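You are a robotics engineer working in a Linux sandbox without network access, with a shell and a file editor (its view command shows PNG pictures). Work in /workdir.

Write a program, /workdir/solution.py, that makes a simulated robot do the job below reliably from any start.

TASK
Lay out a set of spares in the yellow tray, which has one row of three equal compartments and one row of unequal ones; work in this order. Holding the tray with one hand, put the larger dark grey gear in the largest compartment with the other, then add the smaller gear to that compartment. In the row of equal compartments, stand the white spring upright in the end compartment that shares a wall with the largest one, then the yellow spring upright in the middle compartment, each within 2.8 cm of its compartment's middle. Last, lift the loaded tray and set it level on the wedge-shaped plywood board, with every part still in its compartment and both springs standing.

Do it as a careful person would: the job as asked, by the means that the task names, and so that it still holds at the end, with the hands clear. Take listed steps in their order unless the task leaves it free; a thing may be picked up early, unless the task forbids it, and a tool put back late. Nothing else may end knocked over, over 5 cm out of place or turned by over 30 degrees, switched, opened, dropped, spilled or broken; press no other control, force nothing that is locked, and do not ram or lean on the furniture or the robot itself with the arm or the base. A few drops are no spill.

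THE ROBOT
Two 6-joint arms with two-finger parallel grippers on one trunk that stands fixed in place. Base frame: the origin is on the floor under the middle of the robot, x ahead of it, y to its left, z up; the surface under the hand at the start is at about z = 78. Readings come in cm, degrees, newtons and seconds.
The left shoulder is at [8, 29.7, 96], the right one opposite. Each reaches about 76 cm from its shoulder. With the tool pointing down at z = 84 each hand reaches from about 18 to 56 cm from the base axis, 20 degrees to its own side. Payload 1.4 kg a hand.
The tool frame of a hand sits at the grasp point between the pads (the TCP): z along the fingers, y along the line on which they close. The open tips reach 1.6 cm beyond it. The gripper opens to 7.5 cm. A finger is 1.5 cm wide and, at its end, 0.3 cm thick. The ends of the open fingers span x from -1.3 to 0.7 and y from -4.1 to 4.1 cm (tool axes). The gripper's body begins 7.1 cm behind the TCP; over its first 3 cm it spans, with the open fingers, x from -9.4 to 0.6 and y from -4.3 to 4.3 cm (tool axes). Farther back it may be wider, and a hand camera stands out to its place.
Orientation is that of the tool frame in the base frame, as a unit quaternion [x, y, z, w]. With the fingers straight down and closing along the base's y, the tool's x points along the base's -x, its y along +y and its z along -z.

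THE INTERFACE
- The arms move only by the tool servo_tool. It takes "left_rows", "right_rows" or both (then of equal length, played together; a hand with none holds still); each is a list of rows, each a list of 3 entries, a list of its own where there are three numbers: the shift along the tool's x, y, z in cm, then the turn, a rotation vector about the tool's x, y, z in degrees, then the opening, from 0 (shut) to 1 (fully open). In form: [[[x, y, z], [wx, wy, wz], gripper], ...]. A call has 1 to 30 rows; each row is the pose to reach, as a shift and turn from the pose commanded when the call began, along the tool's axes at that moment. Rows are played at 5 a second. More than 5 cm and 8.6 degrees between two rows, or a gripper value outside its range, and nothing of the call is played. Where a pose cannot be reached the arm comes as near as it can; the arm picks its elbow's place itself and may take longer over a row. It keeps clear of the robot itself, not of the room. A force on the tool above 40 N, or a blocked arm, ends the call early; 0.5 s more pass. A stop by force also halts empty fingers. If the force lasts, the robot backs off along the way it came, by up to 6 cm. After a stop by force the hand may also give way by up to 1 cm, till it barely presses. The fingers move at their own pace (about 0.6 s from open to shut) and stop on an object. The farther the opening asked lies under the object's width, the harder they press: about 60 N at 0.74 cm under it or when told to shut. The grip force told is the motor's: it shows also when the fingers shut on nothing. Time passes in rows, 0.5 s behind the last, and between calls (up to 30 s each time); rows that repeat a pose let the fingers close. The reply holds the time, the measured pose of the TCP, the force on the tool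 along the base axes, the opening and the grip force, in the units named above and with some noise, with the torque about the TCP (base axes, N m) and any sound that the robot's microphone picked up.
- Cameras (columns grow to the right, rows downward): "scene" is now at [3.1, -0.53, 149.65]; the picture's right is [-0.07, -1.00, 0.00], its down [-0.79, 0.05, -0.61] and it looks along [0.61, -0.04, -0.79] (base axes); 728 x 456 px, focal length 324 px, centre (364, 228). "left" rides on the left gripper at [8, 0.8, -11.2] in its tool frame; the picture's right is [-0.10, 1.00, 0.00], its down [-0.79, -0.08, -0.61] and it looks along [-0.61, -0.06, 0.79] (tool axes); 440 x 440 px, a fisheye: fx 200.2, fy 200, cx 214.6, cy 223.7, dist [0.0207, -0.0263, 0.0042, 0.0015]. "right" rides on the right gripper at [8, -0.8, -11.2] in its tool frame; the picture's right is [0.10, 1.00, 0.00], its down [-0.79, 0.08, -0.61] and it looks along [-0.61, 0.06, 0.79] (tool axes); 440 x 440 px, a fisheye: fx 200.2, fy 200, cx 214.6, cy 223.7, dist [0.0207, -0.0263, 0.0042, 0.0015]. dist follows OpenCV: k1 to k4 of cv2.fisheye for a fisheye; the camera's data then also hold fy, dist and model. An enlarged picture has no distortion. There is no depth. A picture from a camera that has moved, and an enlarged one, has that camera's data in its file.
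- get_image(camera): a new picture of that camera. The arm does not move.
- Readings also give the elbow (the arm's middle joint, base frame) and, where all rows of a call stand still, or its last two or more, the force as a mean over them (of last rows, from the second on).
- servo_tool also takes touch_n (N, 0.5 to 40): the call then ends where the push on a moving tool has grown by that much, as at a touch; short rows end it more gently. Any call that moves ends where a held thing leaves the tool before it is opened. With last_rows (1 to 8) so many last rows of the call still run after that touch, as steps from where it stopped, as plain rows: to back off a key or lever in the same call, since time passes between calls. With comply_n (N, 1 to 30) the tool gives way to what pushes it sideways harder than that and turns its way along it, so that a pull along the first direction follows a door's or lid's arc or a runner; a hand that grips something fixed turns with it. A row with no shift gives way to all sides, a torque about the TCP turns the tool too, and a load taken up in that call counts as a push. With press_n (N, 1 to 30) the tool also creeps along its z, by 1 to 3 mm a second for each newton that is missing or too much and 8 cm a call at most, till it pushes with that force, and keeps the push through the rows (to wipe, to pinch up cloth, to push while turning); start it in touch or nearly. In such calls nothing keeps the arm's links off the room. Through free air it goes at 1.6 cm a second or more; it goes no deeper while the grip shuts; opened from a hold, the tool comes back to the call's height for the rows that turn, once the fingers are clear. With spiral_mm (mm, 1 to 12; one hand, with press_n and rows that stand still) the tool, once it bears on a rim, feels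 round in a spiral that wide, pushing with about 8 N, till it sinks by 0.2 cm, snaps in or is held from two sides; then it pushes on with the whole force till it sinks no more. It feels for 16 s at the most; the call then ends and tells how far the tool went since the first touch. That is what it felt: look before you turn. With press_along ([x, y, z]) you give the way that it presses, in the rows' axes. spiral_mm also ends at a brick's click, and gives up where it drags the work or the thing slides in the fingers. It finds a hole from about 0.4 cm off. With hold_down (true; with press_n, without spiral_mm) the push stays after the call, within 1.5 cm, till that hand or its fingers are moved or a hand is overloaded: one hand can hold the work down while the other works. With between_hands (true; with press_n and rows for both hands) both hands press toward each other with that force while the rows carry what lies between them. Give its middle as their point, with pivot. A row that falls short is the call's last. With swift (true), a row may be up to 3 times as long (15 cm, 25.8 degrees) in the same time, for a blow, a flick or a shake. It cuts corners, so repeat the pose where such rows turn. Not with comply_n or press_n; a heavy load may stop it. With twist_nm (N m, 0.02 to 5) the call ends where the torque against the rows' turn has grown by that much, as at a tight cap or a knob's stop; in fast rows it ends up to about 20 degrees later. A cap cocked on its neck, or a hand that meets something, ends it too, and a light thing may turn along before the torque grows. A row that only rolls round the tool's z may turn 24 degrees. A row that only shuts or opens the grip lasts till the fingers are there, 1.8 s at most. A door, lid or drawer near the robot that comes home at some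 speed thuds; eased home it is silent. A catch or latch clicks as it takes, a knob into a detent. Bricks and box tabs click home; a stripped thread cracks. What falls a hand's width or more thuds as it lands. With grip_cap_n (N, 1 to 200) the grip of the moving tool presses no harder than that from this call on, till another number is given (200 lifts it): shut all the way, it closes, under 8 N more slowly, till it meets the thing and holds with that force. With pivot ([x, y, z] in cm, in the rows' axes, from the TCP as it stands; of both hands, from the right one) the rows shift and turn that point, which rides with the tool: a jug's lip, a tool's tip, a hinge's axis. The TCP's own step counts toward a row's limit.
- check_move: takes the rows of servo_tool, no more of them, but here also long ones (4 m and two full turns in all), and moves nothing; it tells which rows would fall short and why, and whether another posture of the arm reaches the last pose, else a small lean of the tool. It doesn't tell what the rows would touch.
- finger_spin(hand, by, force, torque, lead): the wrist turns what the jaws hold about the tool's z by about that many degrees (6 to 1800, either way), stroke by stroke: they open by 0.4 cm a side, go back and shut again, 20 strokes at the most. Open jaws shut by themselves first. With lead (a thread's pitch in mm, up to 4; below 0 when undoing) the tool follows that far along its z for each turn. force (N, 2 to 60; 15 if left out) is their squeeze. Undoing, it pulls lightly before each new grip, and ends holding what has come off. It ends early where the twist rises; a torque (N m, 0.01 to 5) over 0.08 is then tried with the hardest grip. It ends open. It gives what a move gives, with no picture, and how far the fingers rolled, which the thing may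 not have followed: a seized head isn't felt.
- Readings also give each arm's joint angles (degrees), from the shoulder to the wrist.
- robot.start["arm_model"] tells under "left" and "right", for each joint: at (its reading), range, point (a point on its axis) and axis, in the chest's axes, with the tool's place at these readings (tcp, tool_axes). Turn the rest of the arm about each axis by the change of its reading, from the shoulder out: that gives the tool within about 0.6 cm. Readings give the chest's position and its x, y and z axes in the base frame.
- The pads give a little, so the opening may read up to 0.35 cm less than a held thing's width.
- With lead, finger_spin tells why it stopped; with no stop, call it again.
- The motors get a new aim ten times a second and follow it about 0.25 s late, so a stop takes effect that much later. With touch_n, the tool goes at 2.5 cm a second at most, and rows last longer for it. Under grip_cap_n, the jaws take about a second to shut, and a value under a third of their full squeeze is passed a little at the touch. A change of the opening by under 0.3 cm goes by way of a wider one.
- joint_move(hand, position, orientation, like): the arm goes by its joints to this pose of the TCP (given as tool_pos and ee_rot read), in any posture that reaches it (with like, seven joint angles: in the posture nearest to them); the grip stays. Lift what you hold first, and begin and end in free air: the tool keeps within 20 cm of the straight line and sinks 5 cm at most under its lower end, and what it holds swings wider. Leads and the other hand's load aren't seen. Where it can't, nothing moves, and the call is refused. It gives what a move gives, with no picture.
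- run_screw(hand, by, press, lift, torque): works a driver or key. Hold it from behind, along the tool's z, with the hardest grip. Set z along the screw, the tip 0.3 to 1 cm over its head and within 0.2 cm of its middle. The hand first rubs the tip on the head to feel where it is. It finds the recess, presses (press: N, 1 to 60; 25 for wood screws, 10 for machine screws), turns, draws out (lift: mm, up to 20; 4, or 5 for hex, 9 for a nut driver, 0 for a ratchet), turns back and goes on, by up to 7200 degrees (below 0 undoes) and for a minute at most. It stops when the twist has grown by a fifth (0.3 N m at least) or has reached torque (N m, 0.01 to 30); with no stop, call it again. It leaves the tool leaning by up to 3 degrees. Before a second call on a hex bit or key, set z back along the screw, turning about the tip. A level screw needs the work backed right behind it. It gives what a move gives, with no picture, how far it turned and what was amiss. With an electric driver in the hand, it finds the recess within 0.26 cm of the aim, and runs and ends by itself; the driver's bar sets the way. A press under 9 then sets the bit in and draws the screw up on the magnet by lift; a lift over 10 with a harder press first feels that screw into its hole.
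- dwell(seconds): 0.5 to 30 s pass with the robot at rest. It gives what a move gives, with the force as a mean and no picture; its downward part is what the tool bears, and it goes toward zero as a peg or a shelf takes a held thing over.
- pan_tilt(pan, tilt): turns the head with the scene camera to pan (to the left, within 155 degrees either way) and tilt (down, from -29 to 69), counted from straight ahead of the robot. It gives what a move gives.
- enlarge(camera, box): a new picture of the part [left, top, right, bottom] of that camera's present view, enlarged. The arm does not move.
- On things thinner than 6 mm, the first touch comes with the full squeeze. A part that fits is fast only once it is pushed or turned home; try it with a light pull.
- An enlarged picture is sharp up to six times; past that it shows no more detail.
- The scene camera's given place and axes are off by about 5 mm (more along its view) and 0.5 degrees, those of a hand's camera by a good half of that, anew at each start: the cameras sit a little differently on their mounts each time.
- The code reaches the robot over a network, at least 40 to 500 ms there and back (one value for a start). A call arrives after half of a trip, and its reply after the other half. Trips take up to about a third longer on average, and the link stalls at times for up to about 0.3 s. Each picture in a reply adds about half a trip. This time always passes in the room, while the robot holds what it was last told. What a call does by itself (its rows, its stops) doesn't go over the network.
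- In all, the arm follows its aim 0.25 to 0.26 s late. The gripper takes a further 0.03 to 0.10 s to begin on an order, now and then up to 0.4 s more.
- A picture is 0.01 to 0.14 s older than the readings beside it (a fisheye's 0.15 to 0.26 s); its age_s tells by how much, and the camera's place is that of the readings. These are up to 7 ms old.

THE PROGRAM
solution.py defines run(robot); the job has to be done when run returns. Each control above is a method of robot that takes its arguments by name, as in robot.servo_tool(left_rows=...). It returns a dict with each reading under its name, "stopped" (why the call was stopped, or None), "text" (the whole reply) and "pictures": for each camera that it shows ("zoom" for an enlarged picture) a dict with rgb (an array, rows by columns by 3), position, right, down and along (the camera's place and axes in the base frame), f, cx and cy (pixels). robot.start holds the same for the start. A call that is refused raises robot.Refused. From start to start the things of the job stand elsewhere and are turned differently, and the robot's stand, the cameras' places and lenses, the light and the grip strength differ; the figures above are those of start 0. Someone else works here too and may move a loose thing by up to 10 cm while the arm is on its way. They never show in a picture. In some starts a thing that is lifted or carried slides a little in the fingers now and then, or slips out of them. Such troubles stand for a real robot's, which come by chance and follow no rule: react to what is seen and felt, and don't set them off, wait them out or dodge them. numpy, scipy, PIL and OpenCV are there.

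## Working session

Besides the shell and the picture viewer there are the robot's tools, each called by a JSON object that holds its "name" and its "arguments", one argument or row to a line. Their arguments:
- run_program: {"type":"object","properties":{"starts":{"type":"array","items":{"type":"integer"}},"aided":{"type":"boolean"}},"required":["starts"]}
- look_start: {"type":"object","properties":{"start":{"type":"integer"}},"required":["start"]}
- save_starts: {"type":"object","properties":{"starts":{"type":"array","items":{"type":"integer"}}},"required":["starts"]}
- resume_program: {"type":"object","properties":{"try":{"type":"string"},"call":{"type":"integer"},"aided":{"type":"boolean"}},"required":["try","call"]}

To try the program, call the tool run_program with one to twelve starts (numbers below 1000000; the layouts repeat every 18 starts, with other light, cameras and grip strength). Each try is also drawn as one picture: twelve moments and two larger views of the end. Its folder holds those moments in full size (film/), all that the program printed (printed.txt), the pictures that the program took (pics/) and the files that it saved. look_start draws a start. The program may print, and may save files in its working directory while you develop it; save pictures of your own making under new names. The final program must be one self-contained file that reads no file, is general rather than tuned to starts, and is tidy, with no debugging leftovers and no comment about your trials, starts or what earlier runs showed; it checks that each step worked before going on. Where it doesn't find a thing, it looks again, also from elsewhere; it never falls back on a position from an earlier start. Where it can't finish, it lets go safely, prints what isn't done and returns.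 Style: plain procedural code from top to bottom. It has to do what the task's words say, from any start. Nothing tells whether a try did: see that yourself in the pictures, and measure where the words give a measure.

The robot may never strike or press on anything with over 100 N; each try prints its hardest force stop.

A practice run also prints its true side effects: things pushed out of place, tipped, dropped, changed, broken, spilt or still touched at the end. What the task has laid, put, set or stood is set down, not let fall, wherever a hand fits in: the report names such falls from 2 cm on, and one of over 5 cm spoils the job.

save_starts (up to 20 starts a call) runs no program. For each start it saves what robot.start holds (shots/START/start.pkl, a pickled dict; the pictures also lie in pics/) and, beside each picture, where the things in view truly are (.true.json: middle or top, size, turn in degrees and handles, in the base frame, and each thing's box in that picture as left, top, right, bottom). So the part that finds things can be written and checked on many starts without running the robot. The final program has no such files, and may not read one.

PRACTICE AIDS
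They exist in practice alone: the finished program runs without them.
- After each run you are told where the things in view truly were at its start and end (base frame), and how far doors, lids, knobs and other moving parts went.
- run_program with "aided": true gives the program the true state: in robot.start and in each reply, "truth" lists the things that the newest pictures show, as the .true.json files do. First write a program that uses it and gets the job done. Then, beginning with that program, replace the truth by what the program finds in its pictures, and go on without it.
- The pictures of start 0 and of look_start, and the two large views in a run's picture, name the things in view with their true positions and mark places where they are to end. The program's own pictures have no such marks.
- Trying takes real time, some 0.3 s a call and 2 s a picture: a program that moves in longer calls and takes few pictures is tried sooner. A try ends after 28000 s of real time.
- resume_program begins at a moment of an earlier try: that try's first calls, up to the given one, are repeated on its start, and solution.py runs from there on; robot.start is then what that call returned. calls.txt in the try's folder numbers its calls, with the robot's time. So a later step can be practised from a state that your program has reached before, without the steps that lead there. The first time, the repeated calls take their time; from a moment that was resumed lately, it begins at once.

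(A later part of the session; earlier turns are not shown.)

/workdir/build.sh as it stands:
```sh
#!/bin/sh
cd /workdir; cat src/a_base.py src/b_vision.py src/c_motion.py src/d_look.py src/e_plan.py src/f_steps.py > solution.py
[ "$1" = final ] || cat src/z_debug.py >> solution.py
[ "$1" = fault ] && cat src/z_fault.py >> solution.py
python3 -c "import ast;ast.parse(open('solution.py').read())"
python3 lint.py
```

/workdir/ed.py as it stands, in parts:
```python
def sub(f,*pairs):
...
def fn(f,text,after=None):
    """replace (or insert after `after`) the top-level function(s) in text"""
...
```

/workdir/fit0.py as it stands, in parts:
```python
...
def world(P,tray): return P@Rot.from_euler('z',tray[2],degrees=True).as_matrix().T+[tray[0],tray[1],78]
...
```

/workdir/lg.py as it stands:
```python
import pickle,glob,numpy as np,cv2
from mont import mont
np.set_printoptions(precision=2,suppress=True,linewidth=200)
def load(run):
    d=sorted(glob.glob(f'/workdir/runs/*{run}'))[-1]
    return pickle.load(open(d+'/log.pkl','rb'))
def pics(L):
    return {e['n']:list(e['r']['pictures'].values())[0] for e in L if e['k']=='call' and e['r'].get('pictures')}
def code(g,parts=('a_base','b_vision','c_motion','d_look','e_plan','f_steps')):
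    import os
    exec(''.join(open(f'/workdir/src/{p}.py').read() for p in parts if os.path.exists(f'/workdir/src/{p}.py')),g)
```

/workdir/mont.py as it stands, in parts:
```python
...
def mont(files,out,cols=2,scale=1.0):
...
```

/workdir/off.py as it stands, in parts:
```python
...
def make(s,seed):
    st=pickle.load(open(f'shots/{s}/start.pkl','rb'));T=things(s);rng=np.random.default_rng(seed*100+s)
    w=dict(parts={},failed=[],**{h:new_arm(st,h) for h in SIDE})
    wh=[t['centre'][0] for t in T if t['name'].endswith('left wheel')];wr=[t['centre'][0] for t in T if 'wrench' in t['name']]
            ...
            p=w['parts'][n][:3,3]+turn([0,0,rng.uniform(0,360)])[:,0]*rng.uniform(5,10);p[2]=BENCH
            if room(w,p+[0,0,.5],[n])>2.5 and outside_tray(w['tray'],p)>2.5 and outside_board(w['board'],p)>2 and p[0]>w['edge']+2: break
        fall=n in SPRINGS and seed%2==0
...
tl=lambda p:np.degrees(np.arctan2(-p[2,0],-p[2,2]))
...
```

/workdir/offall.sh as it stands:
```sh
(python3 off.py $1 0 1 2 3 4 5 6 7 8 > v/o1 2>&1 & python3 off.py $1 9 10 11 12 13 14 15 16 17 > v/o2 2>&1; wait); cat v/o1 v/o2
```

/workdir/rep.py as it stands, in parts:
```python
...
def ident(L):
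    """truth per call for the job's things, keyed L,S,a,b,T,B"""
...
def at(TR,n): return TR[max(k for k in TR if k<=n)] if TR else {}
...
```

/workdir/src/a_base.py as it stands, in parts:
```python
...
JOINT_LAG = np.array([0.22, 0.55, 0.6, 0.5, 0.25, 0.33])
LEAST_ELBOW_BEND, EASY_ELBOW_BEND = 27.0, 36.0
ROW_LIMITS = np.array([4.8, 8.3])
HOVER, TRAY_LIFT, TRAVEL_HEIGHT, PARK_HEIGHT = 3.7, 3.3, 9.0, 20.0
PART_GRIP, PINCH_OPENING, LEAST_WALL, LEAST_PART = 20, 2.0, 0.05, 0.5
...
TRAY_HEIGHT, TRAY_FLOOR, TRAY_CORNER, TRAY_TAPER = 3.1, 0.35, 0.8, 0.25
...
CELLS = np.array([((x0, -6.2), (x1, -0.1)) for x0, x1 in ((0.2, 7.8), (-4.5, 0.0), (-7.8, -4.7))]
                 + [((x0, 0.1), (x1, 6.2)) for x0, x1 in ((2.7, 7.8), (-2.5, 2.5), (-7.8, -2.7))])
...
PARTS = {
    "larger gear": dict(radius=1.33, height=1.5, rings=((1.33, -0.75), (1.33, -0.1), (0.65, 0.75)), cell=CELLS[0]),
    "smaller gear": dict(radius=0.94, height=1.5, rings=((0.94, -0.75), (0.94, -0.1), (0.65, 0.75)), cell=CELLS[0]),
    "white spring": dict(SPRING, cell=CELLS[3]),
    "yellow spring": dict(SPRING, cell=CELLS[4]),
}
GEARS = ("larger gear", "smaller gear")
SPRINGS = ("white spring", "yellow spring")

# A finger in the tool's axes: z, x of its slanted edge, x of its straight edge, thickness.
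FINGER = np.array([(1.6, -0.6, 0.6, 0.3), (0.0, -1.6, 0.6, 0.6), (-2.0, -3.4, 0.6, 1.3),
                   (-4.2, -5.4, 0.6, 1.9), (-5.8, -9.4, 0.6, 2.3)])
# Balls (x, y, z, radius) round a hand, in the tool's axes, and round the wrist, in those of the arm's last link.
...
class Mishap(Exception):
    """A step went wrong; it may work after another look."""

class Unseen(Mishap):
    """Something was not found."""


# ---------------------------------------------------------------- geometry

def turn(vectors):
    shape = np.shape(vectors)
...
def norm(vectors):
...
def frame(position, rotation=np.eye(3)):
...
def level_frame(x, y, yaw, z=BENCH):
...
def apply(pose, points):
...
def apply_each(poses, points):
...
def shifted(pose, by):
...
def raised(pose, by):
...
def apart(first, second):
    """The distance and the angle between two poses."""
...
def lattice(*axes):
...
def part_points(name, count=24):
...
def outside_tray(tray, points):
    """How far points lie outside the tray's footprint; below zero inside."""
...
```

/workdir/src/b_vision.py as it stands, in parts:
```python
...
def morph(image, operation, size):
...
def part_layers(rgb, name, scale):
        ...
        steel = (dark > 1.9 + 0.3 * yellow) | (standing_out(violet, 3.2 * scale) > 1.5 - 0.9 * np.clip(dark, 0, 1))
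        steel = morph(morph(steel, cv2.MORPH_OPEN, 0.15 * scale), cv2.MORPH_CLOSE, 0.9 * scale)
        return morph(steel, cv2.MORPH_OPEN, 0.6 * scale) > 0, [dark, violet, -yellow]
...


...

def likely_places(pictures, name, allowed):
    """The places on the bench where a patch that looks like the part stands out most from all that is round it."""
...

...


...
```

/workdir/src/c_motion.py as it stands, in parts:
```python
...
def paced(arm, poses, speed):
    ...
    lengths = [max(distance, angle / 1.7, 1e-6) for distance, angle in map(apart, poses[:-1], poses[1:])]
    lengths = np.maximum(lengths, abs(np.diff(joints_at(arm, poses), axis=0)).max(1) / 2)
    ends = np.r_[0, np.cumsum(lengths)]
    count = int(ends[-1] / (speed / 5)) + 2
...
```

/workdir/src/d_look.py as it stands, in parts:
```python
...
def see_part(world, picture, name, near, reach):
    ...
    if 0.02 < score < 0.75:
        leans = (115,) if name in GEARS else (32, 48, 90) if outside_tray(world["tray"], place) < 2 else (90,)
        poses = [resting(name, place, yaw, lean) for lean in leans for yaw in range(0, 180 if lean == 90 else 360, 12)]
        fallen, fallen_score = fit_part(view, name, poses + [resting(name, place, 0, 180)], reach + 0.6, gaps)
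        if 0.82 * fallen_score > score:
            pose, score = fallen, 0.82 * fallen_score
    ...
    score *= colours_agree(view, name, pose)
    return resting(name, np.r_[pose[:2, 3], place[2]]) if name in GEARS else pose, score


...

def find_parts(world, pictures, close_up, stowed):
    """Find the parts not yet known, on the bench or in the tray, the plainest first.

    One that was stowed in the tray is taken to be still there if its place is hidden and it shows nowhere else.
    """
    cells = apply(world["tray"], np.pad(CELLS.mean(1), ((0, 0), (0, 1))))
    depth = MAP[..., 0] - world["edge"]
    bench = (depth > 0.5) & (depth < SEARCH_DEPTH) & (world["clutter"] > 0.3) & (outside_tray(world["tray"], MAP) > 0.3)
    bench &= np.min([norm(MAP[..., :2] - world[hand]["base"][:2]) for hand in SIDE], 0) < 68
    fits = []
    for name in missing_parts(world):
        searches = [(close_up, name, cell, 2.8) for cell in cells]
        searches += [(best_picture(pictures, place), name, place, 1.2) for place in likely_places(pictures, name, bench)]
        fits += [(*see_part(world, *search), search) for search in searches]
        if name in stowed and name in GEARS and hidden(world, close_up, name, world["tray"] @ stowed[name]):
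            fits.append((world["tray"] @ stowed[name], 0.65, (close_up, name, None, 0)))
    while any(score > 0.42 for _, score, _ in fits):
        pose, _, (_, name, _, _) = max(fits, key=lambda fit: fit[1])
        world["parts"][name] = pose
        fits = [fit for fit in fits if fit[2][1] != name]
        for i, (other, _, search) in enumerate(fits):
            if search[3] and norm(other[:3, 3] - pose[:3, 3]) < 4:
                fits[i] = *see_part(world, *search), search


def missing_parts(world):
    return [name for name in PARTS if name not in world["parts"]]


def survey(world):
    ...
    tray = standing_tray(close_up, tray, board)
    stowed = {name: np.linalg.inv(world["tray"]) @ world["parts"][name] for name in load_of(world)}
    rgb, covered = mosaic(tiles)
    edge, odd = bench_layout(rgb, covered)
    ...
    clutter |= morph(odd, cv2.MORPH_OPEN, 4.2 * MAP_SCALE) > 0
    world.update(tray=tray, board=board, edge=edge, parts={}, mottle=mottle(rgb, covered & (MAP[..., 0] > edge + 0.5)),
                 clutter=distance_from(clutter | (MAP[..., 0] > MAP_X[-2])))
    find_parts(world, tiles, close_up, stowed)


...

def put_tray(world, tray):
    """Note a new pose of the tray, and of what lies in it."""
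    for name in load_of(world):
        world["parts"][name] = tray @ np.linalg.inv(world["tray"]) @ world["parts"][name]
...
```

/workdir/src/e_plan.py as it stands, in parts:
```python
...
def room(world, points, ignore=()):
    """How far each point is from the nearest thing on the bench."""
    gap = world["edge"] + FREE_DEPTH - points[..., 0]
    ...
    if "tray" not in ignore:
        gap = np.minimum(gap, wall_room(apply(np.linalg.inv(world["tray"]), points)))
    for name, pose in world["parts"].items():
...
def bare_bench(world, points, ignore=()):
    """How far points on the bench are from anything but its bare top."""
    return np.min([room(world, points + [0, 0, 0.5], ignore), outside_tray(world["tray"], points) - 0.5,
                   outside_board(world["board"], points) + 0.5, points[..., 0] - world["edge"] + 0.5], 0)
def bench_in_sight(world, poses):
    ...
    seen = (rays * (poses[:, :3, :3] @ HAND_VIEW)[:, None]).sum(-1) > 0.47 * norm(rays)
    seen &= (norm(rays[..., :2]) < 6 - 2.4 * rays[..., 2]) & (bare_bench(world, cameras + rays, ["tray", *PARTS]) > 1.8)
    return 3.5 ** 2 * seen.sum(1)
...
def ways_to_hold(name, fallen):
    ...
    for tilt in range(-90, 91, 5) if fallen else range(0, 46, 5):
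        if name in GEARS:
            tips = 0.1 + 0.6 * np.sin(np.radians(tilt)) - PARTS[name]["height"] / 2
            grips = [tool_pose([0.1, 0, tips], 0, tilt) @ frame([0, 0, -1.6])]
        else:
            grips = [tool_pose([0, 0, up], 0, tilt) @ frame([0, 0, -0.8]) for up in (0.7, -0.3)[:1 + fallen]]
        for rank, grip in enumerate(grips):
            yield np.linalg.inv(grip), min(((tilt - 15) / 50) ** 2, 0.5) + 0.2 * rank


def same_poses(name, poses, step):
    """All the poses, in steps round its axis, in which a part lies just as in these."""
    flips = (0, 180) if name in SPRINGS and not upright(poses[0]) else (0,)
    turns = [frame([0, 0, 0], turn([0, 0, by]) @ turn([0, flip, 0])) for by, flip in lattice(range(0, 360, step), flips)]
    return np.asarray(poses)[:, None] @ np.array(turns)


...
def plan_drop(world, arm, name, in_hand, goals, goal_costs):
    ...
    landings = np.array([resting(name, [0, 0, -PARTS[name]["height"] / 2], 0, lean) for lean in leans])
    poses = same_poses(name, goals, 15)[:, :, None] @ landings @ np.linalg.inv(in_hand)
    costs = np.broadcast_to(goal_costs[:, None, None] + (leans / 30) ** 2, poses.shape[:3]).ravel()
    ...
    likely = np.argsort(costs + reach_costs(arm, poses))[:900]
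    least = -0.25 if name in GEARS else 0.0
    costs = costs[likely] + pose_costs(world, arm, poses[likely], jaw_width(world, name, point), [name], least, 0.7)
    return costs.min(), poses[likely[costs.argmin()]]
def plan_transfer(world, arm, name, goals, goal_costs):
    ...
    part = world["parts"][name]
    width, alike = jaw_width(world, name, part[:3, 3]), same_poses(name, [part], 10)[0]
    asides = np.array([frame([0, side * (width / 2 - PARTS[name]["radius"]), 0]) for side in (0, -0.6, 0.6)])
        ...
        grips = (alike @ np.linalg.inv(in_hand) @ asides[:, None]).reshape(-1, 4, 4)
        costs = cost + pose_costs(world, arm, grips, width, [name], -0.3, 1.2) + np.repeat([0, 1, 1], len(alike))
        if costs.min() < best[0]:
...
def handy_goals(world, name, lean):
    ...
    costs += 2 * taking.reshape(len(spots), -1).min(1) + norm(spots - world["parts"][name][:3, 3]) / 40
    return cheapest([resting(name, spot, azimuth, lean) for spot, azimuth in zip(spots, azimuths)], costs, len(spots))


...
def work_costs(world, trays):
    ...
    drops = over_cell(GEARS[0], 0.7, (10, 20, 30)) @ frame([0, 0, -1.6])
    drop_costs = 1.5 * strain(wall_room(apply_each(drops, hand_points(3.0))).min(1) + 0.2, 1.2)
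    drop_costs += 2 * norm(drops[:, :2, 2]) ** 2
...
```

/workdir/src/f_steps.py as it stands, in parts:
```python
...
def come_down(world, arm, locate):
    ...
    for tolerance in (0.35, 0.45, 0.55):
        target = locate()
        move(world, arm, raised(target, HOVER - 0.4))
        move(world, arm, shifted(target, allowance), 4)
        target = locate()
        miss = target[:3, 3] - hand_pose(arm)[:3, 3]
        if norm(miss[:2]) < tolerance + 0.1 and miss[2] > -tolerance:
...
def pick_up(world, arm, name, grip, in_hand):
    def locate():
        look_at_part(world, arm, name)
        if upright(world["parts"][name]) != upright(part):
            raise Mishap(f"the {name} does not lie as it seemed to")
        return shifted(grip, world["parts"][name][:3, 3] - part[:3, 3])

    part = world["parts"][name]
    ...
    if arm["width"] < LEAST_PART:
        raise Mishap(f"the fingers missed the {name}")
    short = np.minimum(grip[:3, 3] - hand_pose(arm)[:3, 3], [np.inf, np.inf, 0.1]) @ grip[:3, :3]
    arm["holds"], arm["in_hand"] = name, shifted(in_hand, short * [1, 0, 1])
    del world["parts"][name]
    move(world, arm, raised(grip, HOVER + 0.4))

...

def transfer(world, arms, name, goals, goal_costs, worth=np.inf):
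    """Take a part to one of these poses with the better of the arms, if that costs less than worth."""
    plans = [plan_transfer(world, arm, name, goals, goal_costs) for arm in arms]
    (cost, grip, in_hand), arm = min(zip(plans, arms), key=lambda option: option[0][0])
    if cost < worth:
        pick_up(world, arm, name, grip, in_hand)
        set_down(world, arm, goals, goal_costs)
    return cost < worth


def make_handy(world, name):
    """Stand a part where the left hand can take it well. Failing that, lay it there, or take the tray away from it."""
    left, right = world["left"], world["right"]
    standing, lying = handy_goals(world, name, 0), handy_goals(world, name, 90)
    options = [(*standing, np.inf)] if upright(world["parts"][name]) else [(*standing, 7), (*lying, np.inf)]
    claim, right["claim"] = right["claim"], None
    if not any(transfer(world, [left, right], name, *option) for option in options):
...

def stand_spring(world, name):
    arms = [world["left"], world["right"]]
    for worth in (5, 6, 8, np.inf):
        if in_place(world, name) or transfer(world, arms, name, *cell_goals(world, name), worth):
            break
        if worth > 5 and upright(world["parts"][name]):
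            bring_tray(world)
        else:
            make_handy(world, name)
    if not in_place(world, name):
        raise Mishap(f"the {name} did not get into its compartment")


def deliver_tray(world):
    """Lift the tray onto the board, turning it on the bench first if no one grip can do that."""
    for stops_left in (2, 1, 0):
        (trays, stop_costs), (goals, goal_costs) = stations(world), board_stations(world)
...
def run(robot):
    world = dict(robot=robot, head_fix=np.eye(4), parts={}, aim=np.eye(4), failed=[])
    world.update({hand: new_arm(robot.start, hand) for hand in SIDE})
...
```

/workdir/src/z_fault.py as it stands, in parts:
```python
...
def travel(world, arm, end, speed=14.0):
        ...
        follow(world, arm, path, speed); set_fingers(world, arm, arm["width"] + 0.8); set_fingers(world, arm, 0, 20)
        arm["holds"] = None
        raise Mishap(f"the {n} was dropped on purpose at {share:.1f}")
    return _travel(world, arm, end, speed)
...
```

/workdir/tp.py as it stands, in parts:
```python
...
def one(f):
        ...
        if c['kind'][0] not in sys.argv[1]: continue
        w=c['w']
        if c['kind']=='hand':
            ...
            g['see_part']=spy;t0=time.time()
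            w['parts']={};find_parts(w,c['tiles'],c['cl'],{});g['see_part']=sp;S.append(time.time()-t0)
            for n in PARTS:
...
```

```bash
cd /workdir && cat > t35.py <<'EOF'
from rep import *
for r in '009_start0 013_start10 014_start17 010_start5 010_start1 016_start21'.split():
    L=load(r);TR=ident(L)
    for e in L:
        if e['k']=='call' and 'left the tool' in (e['r'].get('stopped') or ''):
            h=next(h for h in SIDE if f'{h}_rows' in e['kw']);p=np.array(e['r'][f'{h}_tool_pos']);t=at(TR,e['n']);k=min('LSab',key=lambda k:norm(t[k]['centre']-p))
            print(r,k,'from',at(TR,e['n']-1)[k]['centre'],'hand',p,'part',t[k]['centre'],t[k]['tilt'],'later',at(TR,e['n']+5)[k]['centre'],at(TR,e['n']+5)[k]['tilt'])
EOF
python3 t35.py
```

```text
009_start0 L from [34.6, 7.9, 82.8] hand [49.37 11.35 84.21] part [41.5, 12.3, 78.7] 0 later [41.5, 12.3, 78.7] 0
013_start10 L from [34.7, 0.9, 78.8] hand [34.54  1.49 84.11] part [33.2, 0.7, 78.7] 0 later [33.2, 0.7, 78.7] 0
013_start10 S from [54.9, 51.6, 81.7] hand [56.28 44.08 84.19] part [57.1, 53.4, 78.7] 0 later [57.1, 53.4, 78.7] 0
014_start17 L from [55.5, -2.6, 80.6] hand [51.58  6.15 83.66] part [53.5, 3.6, 78.7] 0 later [53.5, 3.6, 78.7] 0
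010_start5 a from [54.7, 15.9, 79.0] hand [54.64 16.87 81.9 ] part [54.8, 16.0, 79.0] 90 later [54.8, 16.0, 79.0] 90
010_start1 L from [43.5, 6.6, 78.8] hand [42.82  7.09 83.49] part [43.4, 6.7, 78.7] 0 later [43.4, 6.7, 78.7] 0
016_start21 L from [43.6, 12.2, 78.8] hand [43.36 12.71 84.1 ] part [43.8, 13.2, 78.7] 0 later [43.8, 13.2, 78.7] 0
```

```bash
cd /workdir && python3 - <<'EOF'
from ed import *
fn('a_base','''
def wall_room(bodies):
    """How far bodies, given by points in the tray's frame, keep from its walls; below zero if they reach through one."""
    flat = bodies[..., None, :2]
    in_cells = np.minimum(flat - CELLS[:, 0], CELLS[:, 1] - flat).min(-1)
    beside = np.concatenate([in_cells, outside_tray(np.eye(4), bodies)[..., None]], -1)
    return np.maximum(beside, bodies[..., 2:] - TRAY_HEIGHT).min(-2).max(-1)
''')
sub('a_base','HOVER, TRAY_LIFT, TRAVEL_HEIGHT, PARK_HEIGHT = 3.7, 3.3, 9.0, 20.0','HOVER, TRAY_LIFT, TRAVEL_HEIGHT, PARK_HEIGHT = 3.7, 3.3, 10.5, 20.0',
 'LEAST_ELBOW_BEND,','JOINT_SPEEDS = np.array([28, 13, 20, 28, 28, 28])\nLEAST_ELBOW_BEND,')
sub('c_motion','''    lengths = np.maximum(lengths, abs(np.diff(joints_at(arm, poses), axis=0)).max(1) / 2)
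''','''    lengths = np.maximum(lengths, speed * (abs(np.diff(joints_at(arm, poses), axis=0)) / JOINT_SPEEDS).max(1))
''')
sub('e_plan','''    """How far each point is from the nearest thing on the bench."""''','''    """How far points are from the nearest thing on the bench. For the tray's walls each row of them is one body."""''',
 '''wall_room(apply(np.linalg.inv(world["tray"]), points)))''','''wall_room(apply(np.linalg.inv(world["tray"]), points))[..., None])''',
 '''[room(world, points + [0, 0, 0.5], ignore), outside_tray''','''[room(world, points + [0, 0, 0.5], ["tray", *ignore]), outside_tray''',
 '''cameras + rays, ["tray", *PARTS]) > 1.8)''','''cameras + rays, PARTS) > 1.8)''',
 '''hand_points(3.0))).min(1) + 0.2, 1.2)''','''hand_points(3.0))) + 0.2, 1.2)''',
 '''    least = -0.25 if name in GEARS else 0.0
''','',
 '''jaw_width(world, name, point), [name], least, 0.7)''','''jaw_width(world, name, point), [name], -0.1, 0.7)''',
 '''[name], -0.3, 1.2)''','''[name], -0.1, 1.2)''',
 '''    flips = (0, 180) if name in SPRINGS and not upright(poses[0]) else (0,)
    turns = [frame([0, 0, 0], turn([0, 0, by]) @ turn([0, flip, 0])) for by, flip in lattice(range(0, 360, step), flips)]
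    return np.asarray(poses)[:, None] @ np.array(turns)
''','''    return np.asarray(poses)[:, None] @ np.array([level_frame(0, 0, by, 0) for by in range(0, 360, step)])
''','def same_poses(name, poses, step)','def same_poses(poses, step)','same_poses(name, goals, 15)','same_poses(goals, 15)','same_poses(name, [part], 10)','same_poses([part], 10)')
sub('d_look','''    return resting(name, np.r_[pose[:2, 3], place[2]]) if name in GEARS else pose, score
''','''    if name in GEARS:
        return resting(name, np.r_[pose[:2, 3], place[2]]), score
    return pose if upright(pose) else foot_first(world, name, pose), score


def foot_first(world, name, pose):
    """A fallen spring's pose with the right end as its foot: the one nearer to where the foot last was."""
    foot = apply({name: pose, **world["earlier"], **world["parts"]}[name], [0, 0, -PARTS[name]["height"] / 2])
    backward = pose[2, 2] < 0.1 and pose[:2, 2] @ (foot[:2] - pose[:2, 3]) > 0
    return pose @ frame([0, 0, 0], turn([0, 180 * backward, 0]))
''','''        leans = (115,) if name in GEARS else (32, 48, 90) if outside_tray(world["tray"], place) < 2 else (90,)
        poses = [resting(name, place, yaw, lean) for lean in leans for yaw in range(0, 180 if lean == 90 else 360, 12)]
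        fallen, fallen_score = fit_part(view, name, poses + [resting(name, place, 0, 180)], reach + 0.6, gaps)
''','''        leans = (120, 180) if name in GEARS else (32, 48, 90) if outside_tray(world["tray"], place) < 2 else (90,)
        poses = [resting(name, place, yaw, lean) for lean in leans for yaw in range(0, {90: 180, 180: 1}.get(lean, 360), 12)]
        fallen, fallen_score = fit_part(view, name, poses, reach + 0.6, gaps)
''','''    world.update(tray=tray, board=board''','''    world["earlier"].update(world["parts"])
    world.update(tray=tray, board=board''')
sub('b_vision','''        steel = morph(morph(steel, cv2.MORPH_OPEN''','''        steel |= (dark > 1.8) & (standing_out(dark, 3.2 * scale) > 1.45)
        steel = morph(morph(steel, cv2.MORPH_OPEN''')
sub('f_steps','''        if upright(world["parts"][name]) != upright(part):
            raise Mishap(f"the {name} does not lie as it seemed to")
        return shifted(grip, world["parts"][name][:3, 3] - part[:3, 3])
''','''        seen = world["parts"][name]
        target = shifted(grip, seen[:3, 3] - part[:3, 3])
        if abs(seen[:3, 2] @ part[:3, 2]) < 0.87 or room(world, apply(target, hand_points(arm["opening"])), [name]).min() < -0.3:
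            raise Mishap(f"the {name} does not lie as it seemed to")
        return target
''','''        raise Mishap(f"the fingers missed the {name}")
''','''        raise Mishap(f"the fingers missed the {name}")
    if arm["width"] > 2 * PARTS[name]["radius"] + 0.3:
        raise Mishap(f"the fingers hold more than the {name}")
''','''    del world["parts"][name]
''','''    world["earlier"][name] = world["parts"].pop(name)
''','''        target = locate()
        move(world, arm, raised(target, HOVER - 0.4))
''','''        target = locate()
        if joint_room(arm, joints_at(arm, target)) < -2:
            break
        move(world, arm, raised(target, HOVER - 0.4))
''','handy_goals(world, name, 90)','handy_goals(world, name, -90)','parts={}, aim','parts={}, earlier={}, aim')
fn('f_steps','''
def stand_spring(world, name):
    """Stand a spring in its compartment. One that has fallen over is first stood up on the bench."""
    for worth in (5, 5, 6, 8, np.inf):
        standing = upright(world["parts"][name])
        if in_place(world, name):
            break
        if (standing or worth > 6) and transfer(world, [world["left"], world["right"]], name, *cell_goals(world, name), worth):
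            break
        if standing and worth > 5:
            bring_tray(world)
        else:
            make_handy(world, name)
    if not in_place(world, name):
        raise Mishap(f"the {name} did not get into its compartment")
''')
EOF
sed -i "s/w=dict(parts={},failed/w=dict(parts={},earlier={},failed/" off.py
sed -i "s/        w=c\['w'\]$/        w=c['w'];w['earlier']={}/" tp.py
./build.sh; time sh offall.sh 0
```

```text
0  Tl(49,4,120;5,-0,t8) Ll[t15 r0.5 g2] Sl[t35 r0.4 d2.0 g2] Wl[t15 r0.6] Yl[t15 r0.6] Tr(42,-21,150;-5,-2,t31) 9s
1  Tr(60,4,100;-3,4,t31) Lr[t20 @43,9] Ll[t35 r0.4 g3] Sl[t30 r0.2 d0.6 g4] Wl[t25 r0.6] Yl[t30 r0.7] Tr(52,-47,20;-8,4,t31) 4s
2  Tr(48,-4,100;5,0,t20) Lr[t30 @48,12] Ll[t15 r0.2 g2] Sl[t40 r0.3 d2.0 g2] Wl[t10 r0.7] Yl[t25 r0.7] Tr(57,-43,110;-5,-2,t31) 5s
3  Tr(48,-4,140;5,-0,t8) Lr[t35 @56,6] Ll[t15 r0.4 g2] Sl[t35 r0.3 d2.0 g2] Wl[t15 r0.8] Yl[t20 r0.8] Tr(55,-46,80;-5,-2,t31) 7s
4  Tl(48,8,120;0,-3,t8) Ll[t15 @43,21] Ll[t15 r0.5 g2] Sl[t35 r0.4 d2.0 g2] Wl[t25 r0.7] Yl[t15 r0.6] Tr(48,-24,80;-5,-2,t31) 12s
5  Tl(50,0,100;-3,4,t20) Lr[t35 @48,15] Ll[t15 r0.2 g2] Sl[t35 r0.3 d2.0 g1] Wl[t15 r0.6] Yl[t15 r0.7] Tr(57,-35,80;-5,-3,t20) 6s
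6  Tl(49,12,100;0,-3,t8) Ll[t15 @38,24] Ll[t20 r0.2 g2] Sl[t40 r0.3 d2.0 g1] Wl[t15 r0.6] Yl[t15 r0.7] Tr(50,-14,130;-8,4,t20) 10s
7  Tl(46,8,160;-5,-4,t20) Ll[t20 @46,24] Ll[t15 r0.2 g2] Sl[t35 r0.3 d2.0 g1] Wl[t15 r0.8] Yl[t15 r0.8] Tr(43,-31,150;-5,6,t20) 11s
8  Tl(49,4,120;5,-0,t8) Ll[t20 r0.5 g3] Sl[t35 r0.4 d2.0 g2] Wl[t15 r0.6] Yl[t15 r0.6] Tr(43,-21,130;-5,-2,t31) 5s
9  Tl(46,-4,120;6,-0,t20) Lr[t35 @56,6] Ll[t15 r0.5 g2] Sl[t35 r0.4 d2.0 g2] Wl[t15 r0.7] Yl[t15 r0.7] Tr(55,-27,70;-5,-3,t20) 8s
10  Ll[t15 @40,21] Ll[t5 r0.3 g2] Sl[t15 r0.5 d0.8 g2] Wl[t10 r0.5] Yl[t10 r0.7] Tr(51,-13,60;-6,6,t20) 11s
11  Tl(46,12,40;-3,-6,t20) Ll[t15 @43,27] Ll[t5 r0.3 g2] Sl[t30 r0.5 d2.0 g2] Wl[t15 r0.6] Yl[t15 r0.6] Tr(50,-29,10;-3,-6,t31) 14s
12  Tr(46,0,100;-8,-3,t8) Lr[t25 @40,15] Ll[t15 r0.2 g2] Sl[t35 r0.3 d2.0 g1] Wl[t15 r0.7] Yl[t15 r0.7] Tr(46,-36,100;-5,-3,t20) 11s
13  Tl(46,0,120;6,-0,t31) Lr[t25 @38,12] Ll[t15 r0.5 g2] Sl[t35 r0.4 d2.0 g2] Wl[t15 r0.7] Yl[t15 r0.7] Tr(56,-31,100;-5,-3,t20) 9s
14  Tl(40,4,100;-3,3,t8) Ll[t25 @56,3] Ll[t20 r0.3 g2] Sl[t40 r0.3 d2.0 g3] Wl[t15 r0.7] Yl[t25 r0.7] Tr(44,-33,130;-5,-3,t8) 9s
15  Tr(46,0,140;6,-0,t20) Lr[t35 @50,12] Ll[t15 r0.2 g2] Sl[t35 r0.3 d2.0 g2] Wl[t15 r0.8] Yl[t25 r0.8] Tr(58,-38,90;-5,-2,t31) 10s
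16  Lr[t25 @38,15] Ll[t15 r0.4 g2] Sl[t35 r0.3 d2.0 g2] Wl[t15 r0.7] Yl[t15 r0.8] Tr(52,-34,110;-5,-3,t20) 10s
17  Tl(46,8,120;0,-3,t8) Ll[t30 @56,18] Ll[t15 r0.5 g2] Sl[t35 r0.4 d2.0 g2] Wl[t10 r0.7] Yl[t15 r0.6] Tr(47,-26,120;-5,-2,t31) 9s
real	1m30.934s
user	2m37.121s
sys	0m3.659s
```

```bash
cd /workdir && sed -i 's/for worth in (5, 5, 6, 8, np.inf)/for worth in (5, 6, 7, 8, np.inf)/' src/f_steps.py && sed -i "s/room(w,p+\[0,0,.5\],\[n\])>2.5/room(w,p+[0,0,.5],[n,'tray'])>2.5/" off.py && time sh offall.sh 100 | cut -c1-230
```

```text
0 y[36. 44.]78 (p0.5) Yl[t55 @46,39] Yl[t15 r0.6] Tr(42,-21,150;-5,-2,t31) 11s
1 y[41. -3.]131 Yr[t55 @48,0] Yl[t30 r0.7] Tr(52,-47,20;-8,4,t31) 9s
2 y[43. 12.]3 again:ke the yellow spring again:ke the yellow spring FAIL neither hand could take the yellow spring 9s
3 y[56. 12.]89 Yl[t55 @56,12] Yl[t20 r0.8] Tr(55,-46,80;-5,-2,t31) 11s
4 y[59. 24.]131 Yl[t-45 @58,24] again:hand has no free way Yl[t20 r0.7] Tr(48,-24,80;-5,-2,t31) 15s
5 w[51. 21.]-96 (p0.1) Wl[t55 @56,21] Wl[t15 r0.6] Yl[t15 r0.7] Tr(57,-35,80;-5,-3,t20) 10s
6 w[55. 41.]-94 Wl[t55 @56,39] Wl[t15 r0.6] Yl[t15 r0.7] Tr(50,-14,130;-8,4,t20) 16s
7 y[56. 36.]-74 Yl[t0 @50,33] Yl[t-45 @46,33] Yl[t15 r0.8] Tr(43,-31,150;-5,6,t20) 19s
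8 y[40. 33.]-50 Yl[t55 @46,30] Yl[t15 r0.6] Tr(43,-21,130;-5,-2,t31) 9s
9 y[39.  9.]157 Yr[t55 @46,18] Yl[t15 r0.7] Tr(55,-27,70;-5,-3,t20) 13s
10 w[40. 34.]99 Wl[t55 @50,36] Wl[t10 r0.5] Yl[t10 r0.7] Tr(51,-13,60;-6,6,t20) 14s
11 w[55. 26.]78 Wl[t0 @48,30] Wl[t-45 @43,33] Wl[t15 r0.6] Yl[t15 r0.6] Tr(50,-29,10;-3,-6,t31) 21s
12 w[53. 26.]37 again:ake the white spring again:ake the white spring FAIL neither hand could take the white spring 12s
13 w[45. 20.]47 Wl[t55 @48,21] Wl[t15 r0.7] Yl[t15 r0.7] Tr(56,-31,100;-5,-3,t20) 13s
14 w[48. 15.]-25 Tr(46,0,100;-3,3,t8) again:ake the white spring again:ake the white spring FAIL neither hand could take the white spring 13s
15 w[46. 25.]120 Wl[t-45 @46,24] Wl[t15 r0.8] Yl[t25 r0.8] Tr(58,-38,90;-5,-2,t31) 13s
16 w[54. 22.]123 Wl[t10 @56,21] Wl[t-45 @56,21] again:hand has no free way Wl[t15 r0.7] Yl[t15 r0.8] Tr(52,-34,110;-5,-3,t20) 17s
17 y[54. 41.]117 Yl[t-45 @56,42] Yl[t15 r0.6] Tr(47,-26,120;-5,-2,t31) 12s
real	2m8.116s
user	3m51.662s
sys	0m4.804s
```

```bash
cd /workdir && python3 - <<'EOF'
from ed import *
sub('e_plan','''    return cheapest([resting(name, spot, azimuth, lean) for spot, azimuth in zip(spots, azimuths)], costs, len(spots))
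''','''    yaws = np.array((0, -85, 85) if lean else (0,))
    goals = [resting(name, spot, azimuth + yaw, lean) for spot, azimuth in zip(spots, azimuths) for yaw in yaws]
    return cheapest(goals, np.add.outer(costs, abs(yaws) / 40).ravel(), len(spots))
''')
sub('f_steps','''    options = [(*standing, np.inf)] if upright(world["parts"][name]) else [(*standing, 7), (*lying, np.inf)]
''','''    options = ([] if upright(world["parts"][name]) else [(*standing, 7), (*lying, np.inf)]) + [(*standing, np.inf)]
''')
EOF
cat > t36.py <<'EOF'
import off,sys
from off import *
_w=off.way_to
def way_to(w,arm,end):
    try: return _w(w,arm,end)
    except Mishap:
        p=route(arm,hand_pose(arm),end,TRAVEL_HEIGHT);print(np.c_[p[:,:3,3],joints_at(arm,p),room(w,apply_each(p,hand_points(4))).min(1)].round(1)[::2]);raise
off.way_to=way_to
w,_=make(4,100);put_in_gears(w);stand_spring(w,SPRINGS[0]);w['parts'][SPRINGS[1]]=w['fall'][1]
try: stand_spring(w,SPRINGS[1])
except Mishap as e: print(e)
EOF
python3 t36.py & python3 off.py 100 2 12 14; wait
```

```text
[[ 57.9  24.6  85.4 -10.5  66.3  49.3  66.5  45.   87.    1.4]
 [ 57.9  24.6  87.5 -10.5  64.9  47.3  69.9  45.   87.    3.4]
 [ 56.3  24.7  88.5 -10.1  66.6  39.3  80.9  49.5  79.5   4.4]
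 [ 52.7  25.   88.5  -8.7  64.6  39.1  88.1  59.2  67.7   4.3]
 [ 50.7  25.2  88.5  -6.1  63.5  37.5  91.5  68.6  58.7   4.3]
 [ 49.9  25.2  88.5  -2.9  62.1  37.   91.4  77.1  50.6   4.8]
 [ 50.3  25.1  88.5   0.4  60.7  36.9  88.6  84.3  42.3   4.8]
 [ 51.8  24.9  88.5   3.4  59.8  36.6  83.8  89.8  33.    4.4]
 [ 54.2  24.5  88.5   5.5  58.3  38.7  75.8  93.   22.5   4.3]
 [ 57.7  24.   88.5   6.6  59.6  36.3  68.4  93.1  10.9   4.3]
 [ 57.7  24.   87.5   6.8  52.   53.4  54.6  91.8   4.9   3.3]
 [ 57.7  24.   85.4   6.8  52.4  57.3  50.3  91.8   4.9   1.2]]
the left hand has no free way
2 y[43. 12.]3 Yl[t0 @48,12] Yl[t0 @48,12] Yl[t-45 @43,15] Yl[t20 r0.7] Tr(57,-43,110;-5,-2,t31) 18s
12 w[53. 26.]37 again:ake the white spring again:ake the white spring FAIL neither hand could take the white spring 11s
14 w[48. 15.]-25 Wl[t0 @48,21] Wl[t-0 @48,21] Wl[t-45 @46,21] Wl[t15 r0.7] Yl[t25 r0.7] Tr(44,-33,130;-5,-3,t8) 19s
```

```bash
cd /workdir && cat > t36.py <<'EOF'
import off,sys
from off import *
w,_=make(12,100);put_in_gears(w);n=SPRINGS[0];w['parts'][n]=w['fall'][1];print({k:v[:3,3] for k,v in w['parts'].items()},w['tray'][:3,3])
arm=w['left'];part=w['parts'][n];width, alike = jaw_width(w, n, part[:3, 3]), same_poses([part], 10)[0]
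g,c=handy_goals(w,n,-90);g0,c0=handy_goals(w,n,0);print(len(g),c[[0,-1]])
for ih,cost in list(ways_to_hold(n,True))[1::4]:
    grips=alike@np.linalg.inv(ih);costs=pose_costs(w,arm,grips,width,[n],-.1,1.2)
    if np.isfinite(costs.min()):
        grip=grips[costs.argmin()];tot,drop=plan_drop(w,arm,n,ih,g,c);print(round(tl(np.linalg.inv(ih))),costs.min(),joints_at(arm,grip),tot,plan_drop(w,arm,n,ih,g0,c0)[0],plan_route(w,dict(arm,opening=width),drawn_in(arm,AHEAD),raised(grip,HOVER))[0],plan_route(w,dict(arm,opening=width,holds=n,in_hand=ih),raised(grip,HOVER+.4),raised(drop,HOVER))[0])
EOF
python3 t36.py
```

```text
{'white spring': array([53.19, 26.48, 79.05]), 'yellow spring': array([40.9 , 24.2 , 80.25]), 'larger gear': array([48.07,  6.38, 79.1 ]), 'smaller gear': array([48.81,  2.21, 79.1 ])} [46.  0. 78.]
149 [0.16 3.17]
```

```bash
cd /workdir && time python3 tp.py sh '01[0-6]'
```

```text
WRONG 13/11:257 larger gear
WRONG 13/11:257 smaller gear
WRONG 16/17:8 white spring
hand larger gear true 56 58 63 63 67 73 74 75 | false 0 0 0 0 0 0 0 0
hand smaller gear true 0 0 0 0 0 0 0 29 | false 0 0 0 0
hand white spring true 0 60 66 69 76 77 78 79 | false 1 1 0 0 0 0 0 0
hand yellow spring true 67 67 68 70 72 73 73 74 | false 88 62 1 1 0 0 0 0
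head larger gear true 68 68 70 70 71 75 75 77 | false 81 80 80 61 60 59 59 58
head smaller gear true 0 64 76 76 77 77 78 78 | false 76 62 62 61 60 59 59 59
head white spring true 0 68 69 78 84 85 85 85 | false 81 81 80 78 75 71 70 52
head yellow spring true 54 58 60 62 65 65 65 66 | false 57 56 56 49 48 39 25 22
cpu 7.4 14.2
89 pictures
real	5m6.934s
user	9m52.878s
sys	0m9.531s
```

View /workdir/v/a.png

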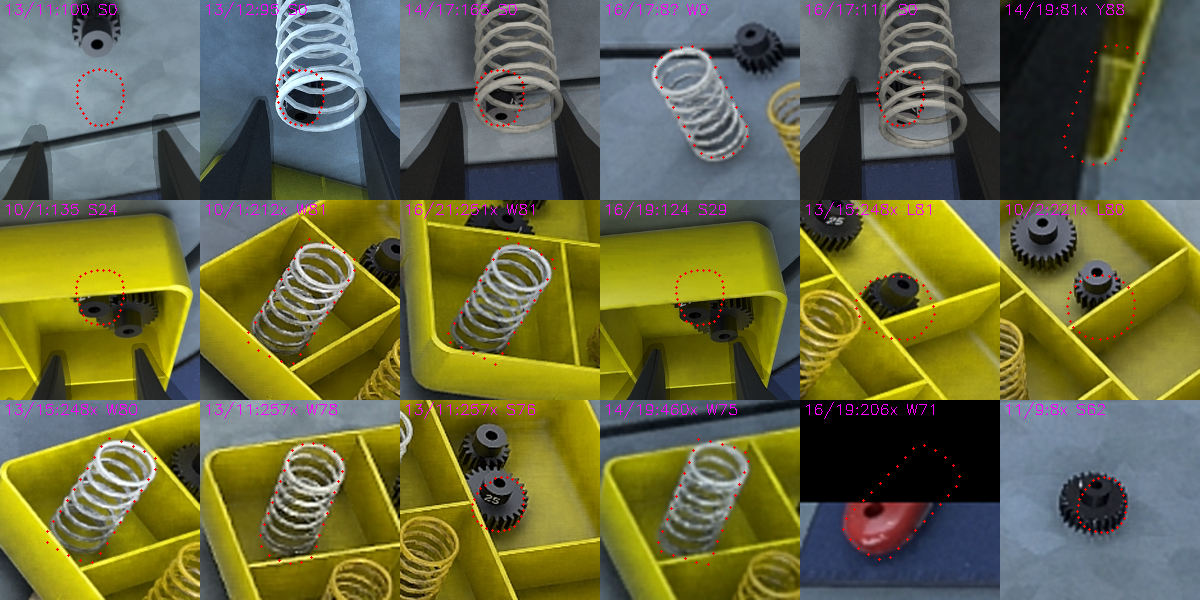

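```bash
cd /workdir && python3 rep.py 016 17
```

```text
17 | 0 0 0 0 0 0 1 0 0 0 0 0 0 1 0 0 0 0 0 0 0 0 0 0 0 0 86 86 Tl@46 90 83 92 81 w0.13 83 83 83 83 89 89 89 92 Hr@74 98 91 w0.23 74 Ll@86 97 82 w2.57 > 62 88 Sl@104 54 0 w1.78 > 93 63 Wl@127 93 76 w2.18 > 90 99 Yl@148 100 100 w2.15 > 91 74 Tr@165 88 88 90 83 w0.10 85 85 85 85 85 85 85 85 89 |
   => L(3.7,-4.7) S(4.8,-2.8,t37) a(4.9,3.1) b(-0.3,3.1) T(0.2,-0.1,z2.3,t0)
```

```bash
cd /workdir && cat > t37.py <<'EOF'
from tp import *
tag,k=sys.argv[1].split(',');r,s=tag.split(':')[0].split('/')
c=next(c for c in pickle.load(open(f'ds/0{r}_start{s}.pkl','rb')) if c['tag']==tag)
n=next(n for n in PARTS if n[0]==k.lower());t=c['true'][n][0];w=dict(c['w'],parts={},earlier={});pictures=c['tiles'];name=n
print(t,likely_places(pictures,n,MAP[...,0]>w['edge']),see_part(w,best_picture(pictures,t),n,t,1.2)[1],on_map(w['clutter'],t))
def as_layer(picture):
    scale = picture["f"] * -picture["pose"][2, 2] / (picture["pose"][2, 3] - BENCH)
    return dict(picture, rgb=np.dstack(3 * [part_layers(picture["rgb"], name, scale)[0].astype(np.float32)]))
layer, covered = mosaic(map(as_layer, pictures), PARTS[name]["height"] / 2)
mont([np.ascontiguousarray(x[::-1,::-1].astype(np.uint8)) for x in (mosaic(pictures,2.25)[0],layer*255)],'v/a.png',1,1)
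EOF
python3 t37.py 16/17:8,W
```

```text
[54.6  34.93 80.2 ] [[ 71.17 -56.17  78.  ]
 [ 65.   -55.17  78.  ]
 [ 69.67  64.17  78.  ]
 [ 69.67  66.17  78.  ]
 [ 53.5   -1.5   78.  ]
 [ 65.67  43.33  78.  ]
 [ 45.83  70.17  78.  ]
 [ 52.67  30.17  78.  ]] 0.6943928337097169 10.437646
```

View /workdir/v/a.png

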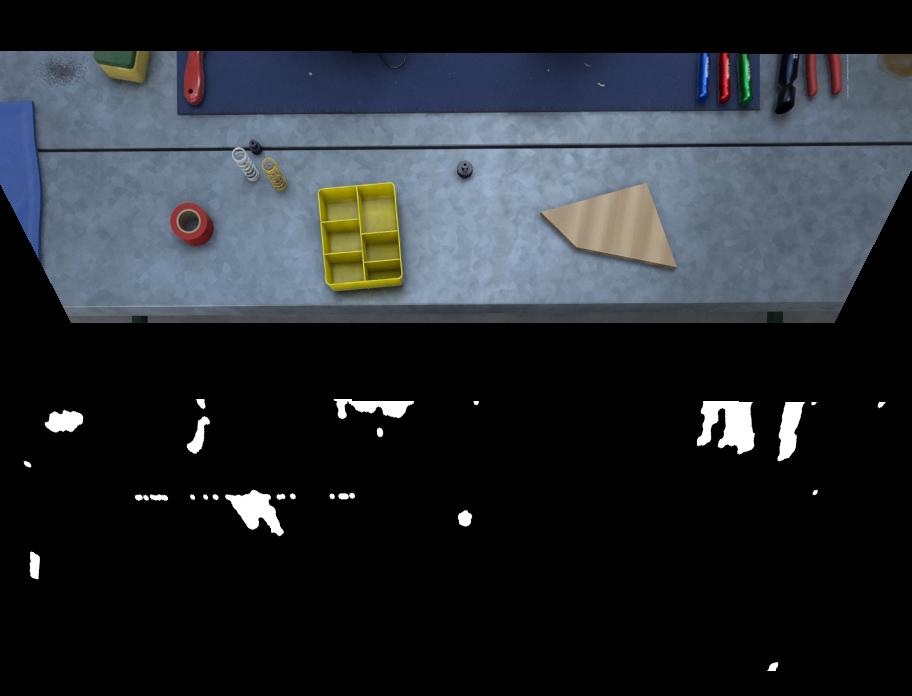

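```bash
cd /workdir && python3 - <<'EOF'
from ed import *
sub('b_vision','def likely_places(pictures, name, allowed):','def likely_places(pictures, name, allowed, known):',
'''        return dict(picture, rgb=np.dstack(3 * [part_layers(picture["rgb"], name, scale)[0].astype(np.float32)]))
''','''        alike = part_layers(picture["rgb"], name, scale)[0]
        for other, pose in known.items():
            alike &= ~covered_by(picture, apply(pose, 1.3 * part_points(other)))
        return dict(picture, rgb=np.dstack(3 * [np.float32(alike)]))
''')
fn('d_look','''
def find_parts(world, pictures, close_up, stowed):
    """Find the parts not yet known, on the bench or in the tray, the plainest first.

    stowed tells where parts were left in the tray. A gear is taken to be still there if its place is hidden and it
    shows nowhere else.
    """
    def fitted(picture, name, near, reach):
        pose, score = see_part(world, picture, name, near, reach)
        expected = name in stowed and norm(pose[:3, 3] - stowed[name][:3, 3]) < 0.8
        return dict(name=name, pose=pose, score=score + 0.15 * expected, search=(picture, name, near, reach))

    cells = apply(world["tray"], np.pad(CELLS.mean(1), ((0, 0), (0, 1))))
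    depth = MAP[..., 0] - world["edge"]
    bench = (depth > 0.5) & (depth < SEARCH_DEPTH) & (world["clutter"] > 0.3) & (outside_tray(world["tray"], MAP) > 0.3)
    bench &= np.min([norm(MAP[..., :2] - world[hand]["base"][:2]) for hand in SIDE], 0) < 68
    fits = []
    for name in missing_parts(world):
        fits += [fitted(close_up, name, cell, 2.8) for cell in cells]
        for place in likely_places(pictures, name, bench, world["parts"]):
            fits.append(fitted(best_picture(pictures, place), name, place, 1.2))
        if name in stowed and name in GEARS and hidden(world, close_up, name, stowed[name]):
            fits.append(dict(name=name, pose=stowed[name], score=0.65, search=None))
    while any(fit["score"] > 0.42 for fit in fits):
        best = max(fits, key=lambda fit: fit["score"])
        world["parts"][best["name"]] = best["pose"]
        fits = [fitted(*fit["search"]) if fit["search"] and apart(fit["pose"], best["pose"])[0] < 4 else fit
                for fit in fits if fit["name"] != best["name"]]
''')
sub('d_look','''    stowed = {name: np.linalg.inv(world["tray"]) @ world["parts"][name] for name in load_of(world)}
''','''    put_tray(world, tray)
    stowed = {name: world["parts"][name] for name in load_of(world)}
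''','world.update(tray=tray, board=board','world.update(board=board','''    find_parts(world, tiles, close_up, stowed)
''','''    for _ in range(2):  # a part in a huddle may show only once its neighbours are known
        find_parts(world, tiles, close_up, stowed)
''')
EOF
sed -i "s/w\['parts'\]={};find_parts(w,c\['tiles'\],c\['cl'\],{});/w['parts']={};[find_parts(w,c['tiles'],c['cl'],{}) for _ in 'ab'];/" tp.py
python3 tp.py s 016_start17; python3 tp.py sh '017_start2[68]'
```

```text
head larger gear true 70 81 | false 52 45
head smaller gear true 64 76 | false 50 36
head white spring true 70 100 | false 34 7
head yellow spring true 65 99 | false 0 0
cpu 10.3 12.4
1 pictures
WRONG 17/28:154 white spring
hand larger gear true 0 0 0 0 0 0 0 0 | false 65 54 54 48 17 7 7 2
hand smaller gear true 0 57 63 86 89 94 95 97 | false
hand white spring true 0 44 61 63 66 70 71 75 | false
hand yellow spring true 0 56 58 64 68 69 76 84 | false
head larger gear true 56 56 61 63 80 83 93 94 | false 79 79 52 50 49 48 48 46
head smaller gear true 67 68 71 72 75 76 80 92 | false 62 56 54 47 46 45 44 34
head white spring true 65 66 73 91 91 91 92 100 | false 24 21 18 15 13 5 4 2
head yellow spring true 66 72 78 81 96 96 97 99 | false 50 19 18 16 13 12 7 3
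cpu 9.4 14.2
35 pictures
```

```bash
cd /workdir && python3 - <<'EOF'
from ed import *
sub('a_base','''class Unseen(Mishap):
    """Something was not found."""
''','''class Unseen(Mishap):
    """Something was not found."""


class Misjudged(Mishap):
    """Seen from nearby, a part lies otherwise than was planned for."""
''','''SPRINGS = ("white spring", "yellow spring")
''','''SPRINGS = ("white spring", "yellow spring")
# How a fallen part may rest: its lean, the range of headings that look different, and how far such a fit is trusted.
GEAR_FALLS = [(120, 360, 0.82), (180, 1, 0.82)]
SPRING_FALLS, AGAINST_A_WALL = [(90, 180, 0.82)], [(32, 360, 0.72), (48, 360, 0.72)]
''')
sub('d_look','''        leans = (120, 180) if name in GEARS else (32, 48, 90) if outside_tray(world["tray"], place) < 2 else (90,)
        poses = [resting(name, place, yaw, lean) for lean in leans for yaw in range(0, {90: 180, 180: 1}.get(lean, 360), 12)]
        fallen, fallen_score = fit_part(view, name, poses, reach + 0.6, gaps)
        if 0.82 * fallen_score > score:
            pose, score = fallen, 0.82 * fallen_score
''','''        propped = AGAINST_A_WALL if outside_tray(world["tray"], place) < 2 else []
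        for lean, headings, trust in GEAR_FALLS if name in GEARS else SPRING_FALLS + propped:
            poses = [resting(name, place, yaw, lean) for yaw in range(0, headings, 12)]
            fallen, fit = fit_part(view, name, poses, reach + 0.6, gaps)
            if trust * fit > score:
                pose, score = fallen, trust * fit
''')
sub('f_steps','raise Mishap(f"the {name} does not lie as it seemed to")','raise Misjudged(f"the {name} does not lie as it seemed to")')
fn('f_steps','''
def transfer(world, arms, name, goals, goal_costs, worth=np.inf):
    """Take a part to one of these poses with the better of the arms, if that costs less than worth."""
    for _ in range(3):
        plans = [plan_transfer(world, arm, name, goals, goal_costs) for arm in arms]
        (cost, grip, in_hand), arm = min(zip(plans, arms), key=lambda option: option[0][0])
        if cost >= worth:
            break
        with suppress(Misjudged):
            pick_up(world, arm, name, grip, in_hand)
            set_down(world, arm, goals, goal_costs)
            return True
    return False
''')
sub('z_fault','''        arm["holds"] = None
''','''        world["earlier"][n] = hand_pose(arm) @ arm["in_hand"]; arm["holds"] = None
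''')
EOF
./build.sh fault; python3 tp.py s '017_start2[578]'
```

```text
head larger gear true 53 72 75 80 80 82 86 87 | false 79 79 79 79 78 78 65 52
head smaller gear true 68 71 71 72 75 76 76 80 | false 62 59 57 56 54 47 47 46
head white spring true 57 64 65 66 71 73 75 76 | false 70 48 21 13 12 10 10 9
head yellow spring true 72 78 98 98 98 99 99 99 | false 28 28 26 24 18 16 15 14
cpu 10.0 16.9
17 pictures
```

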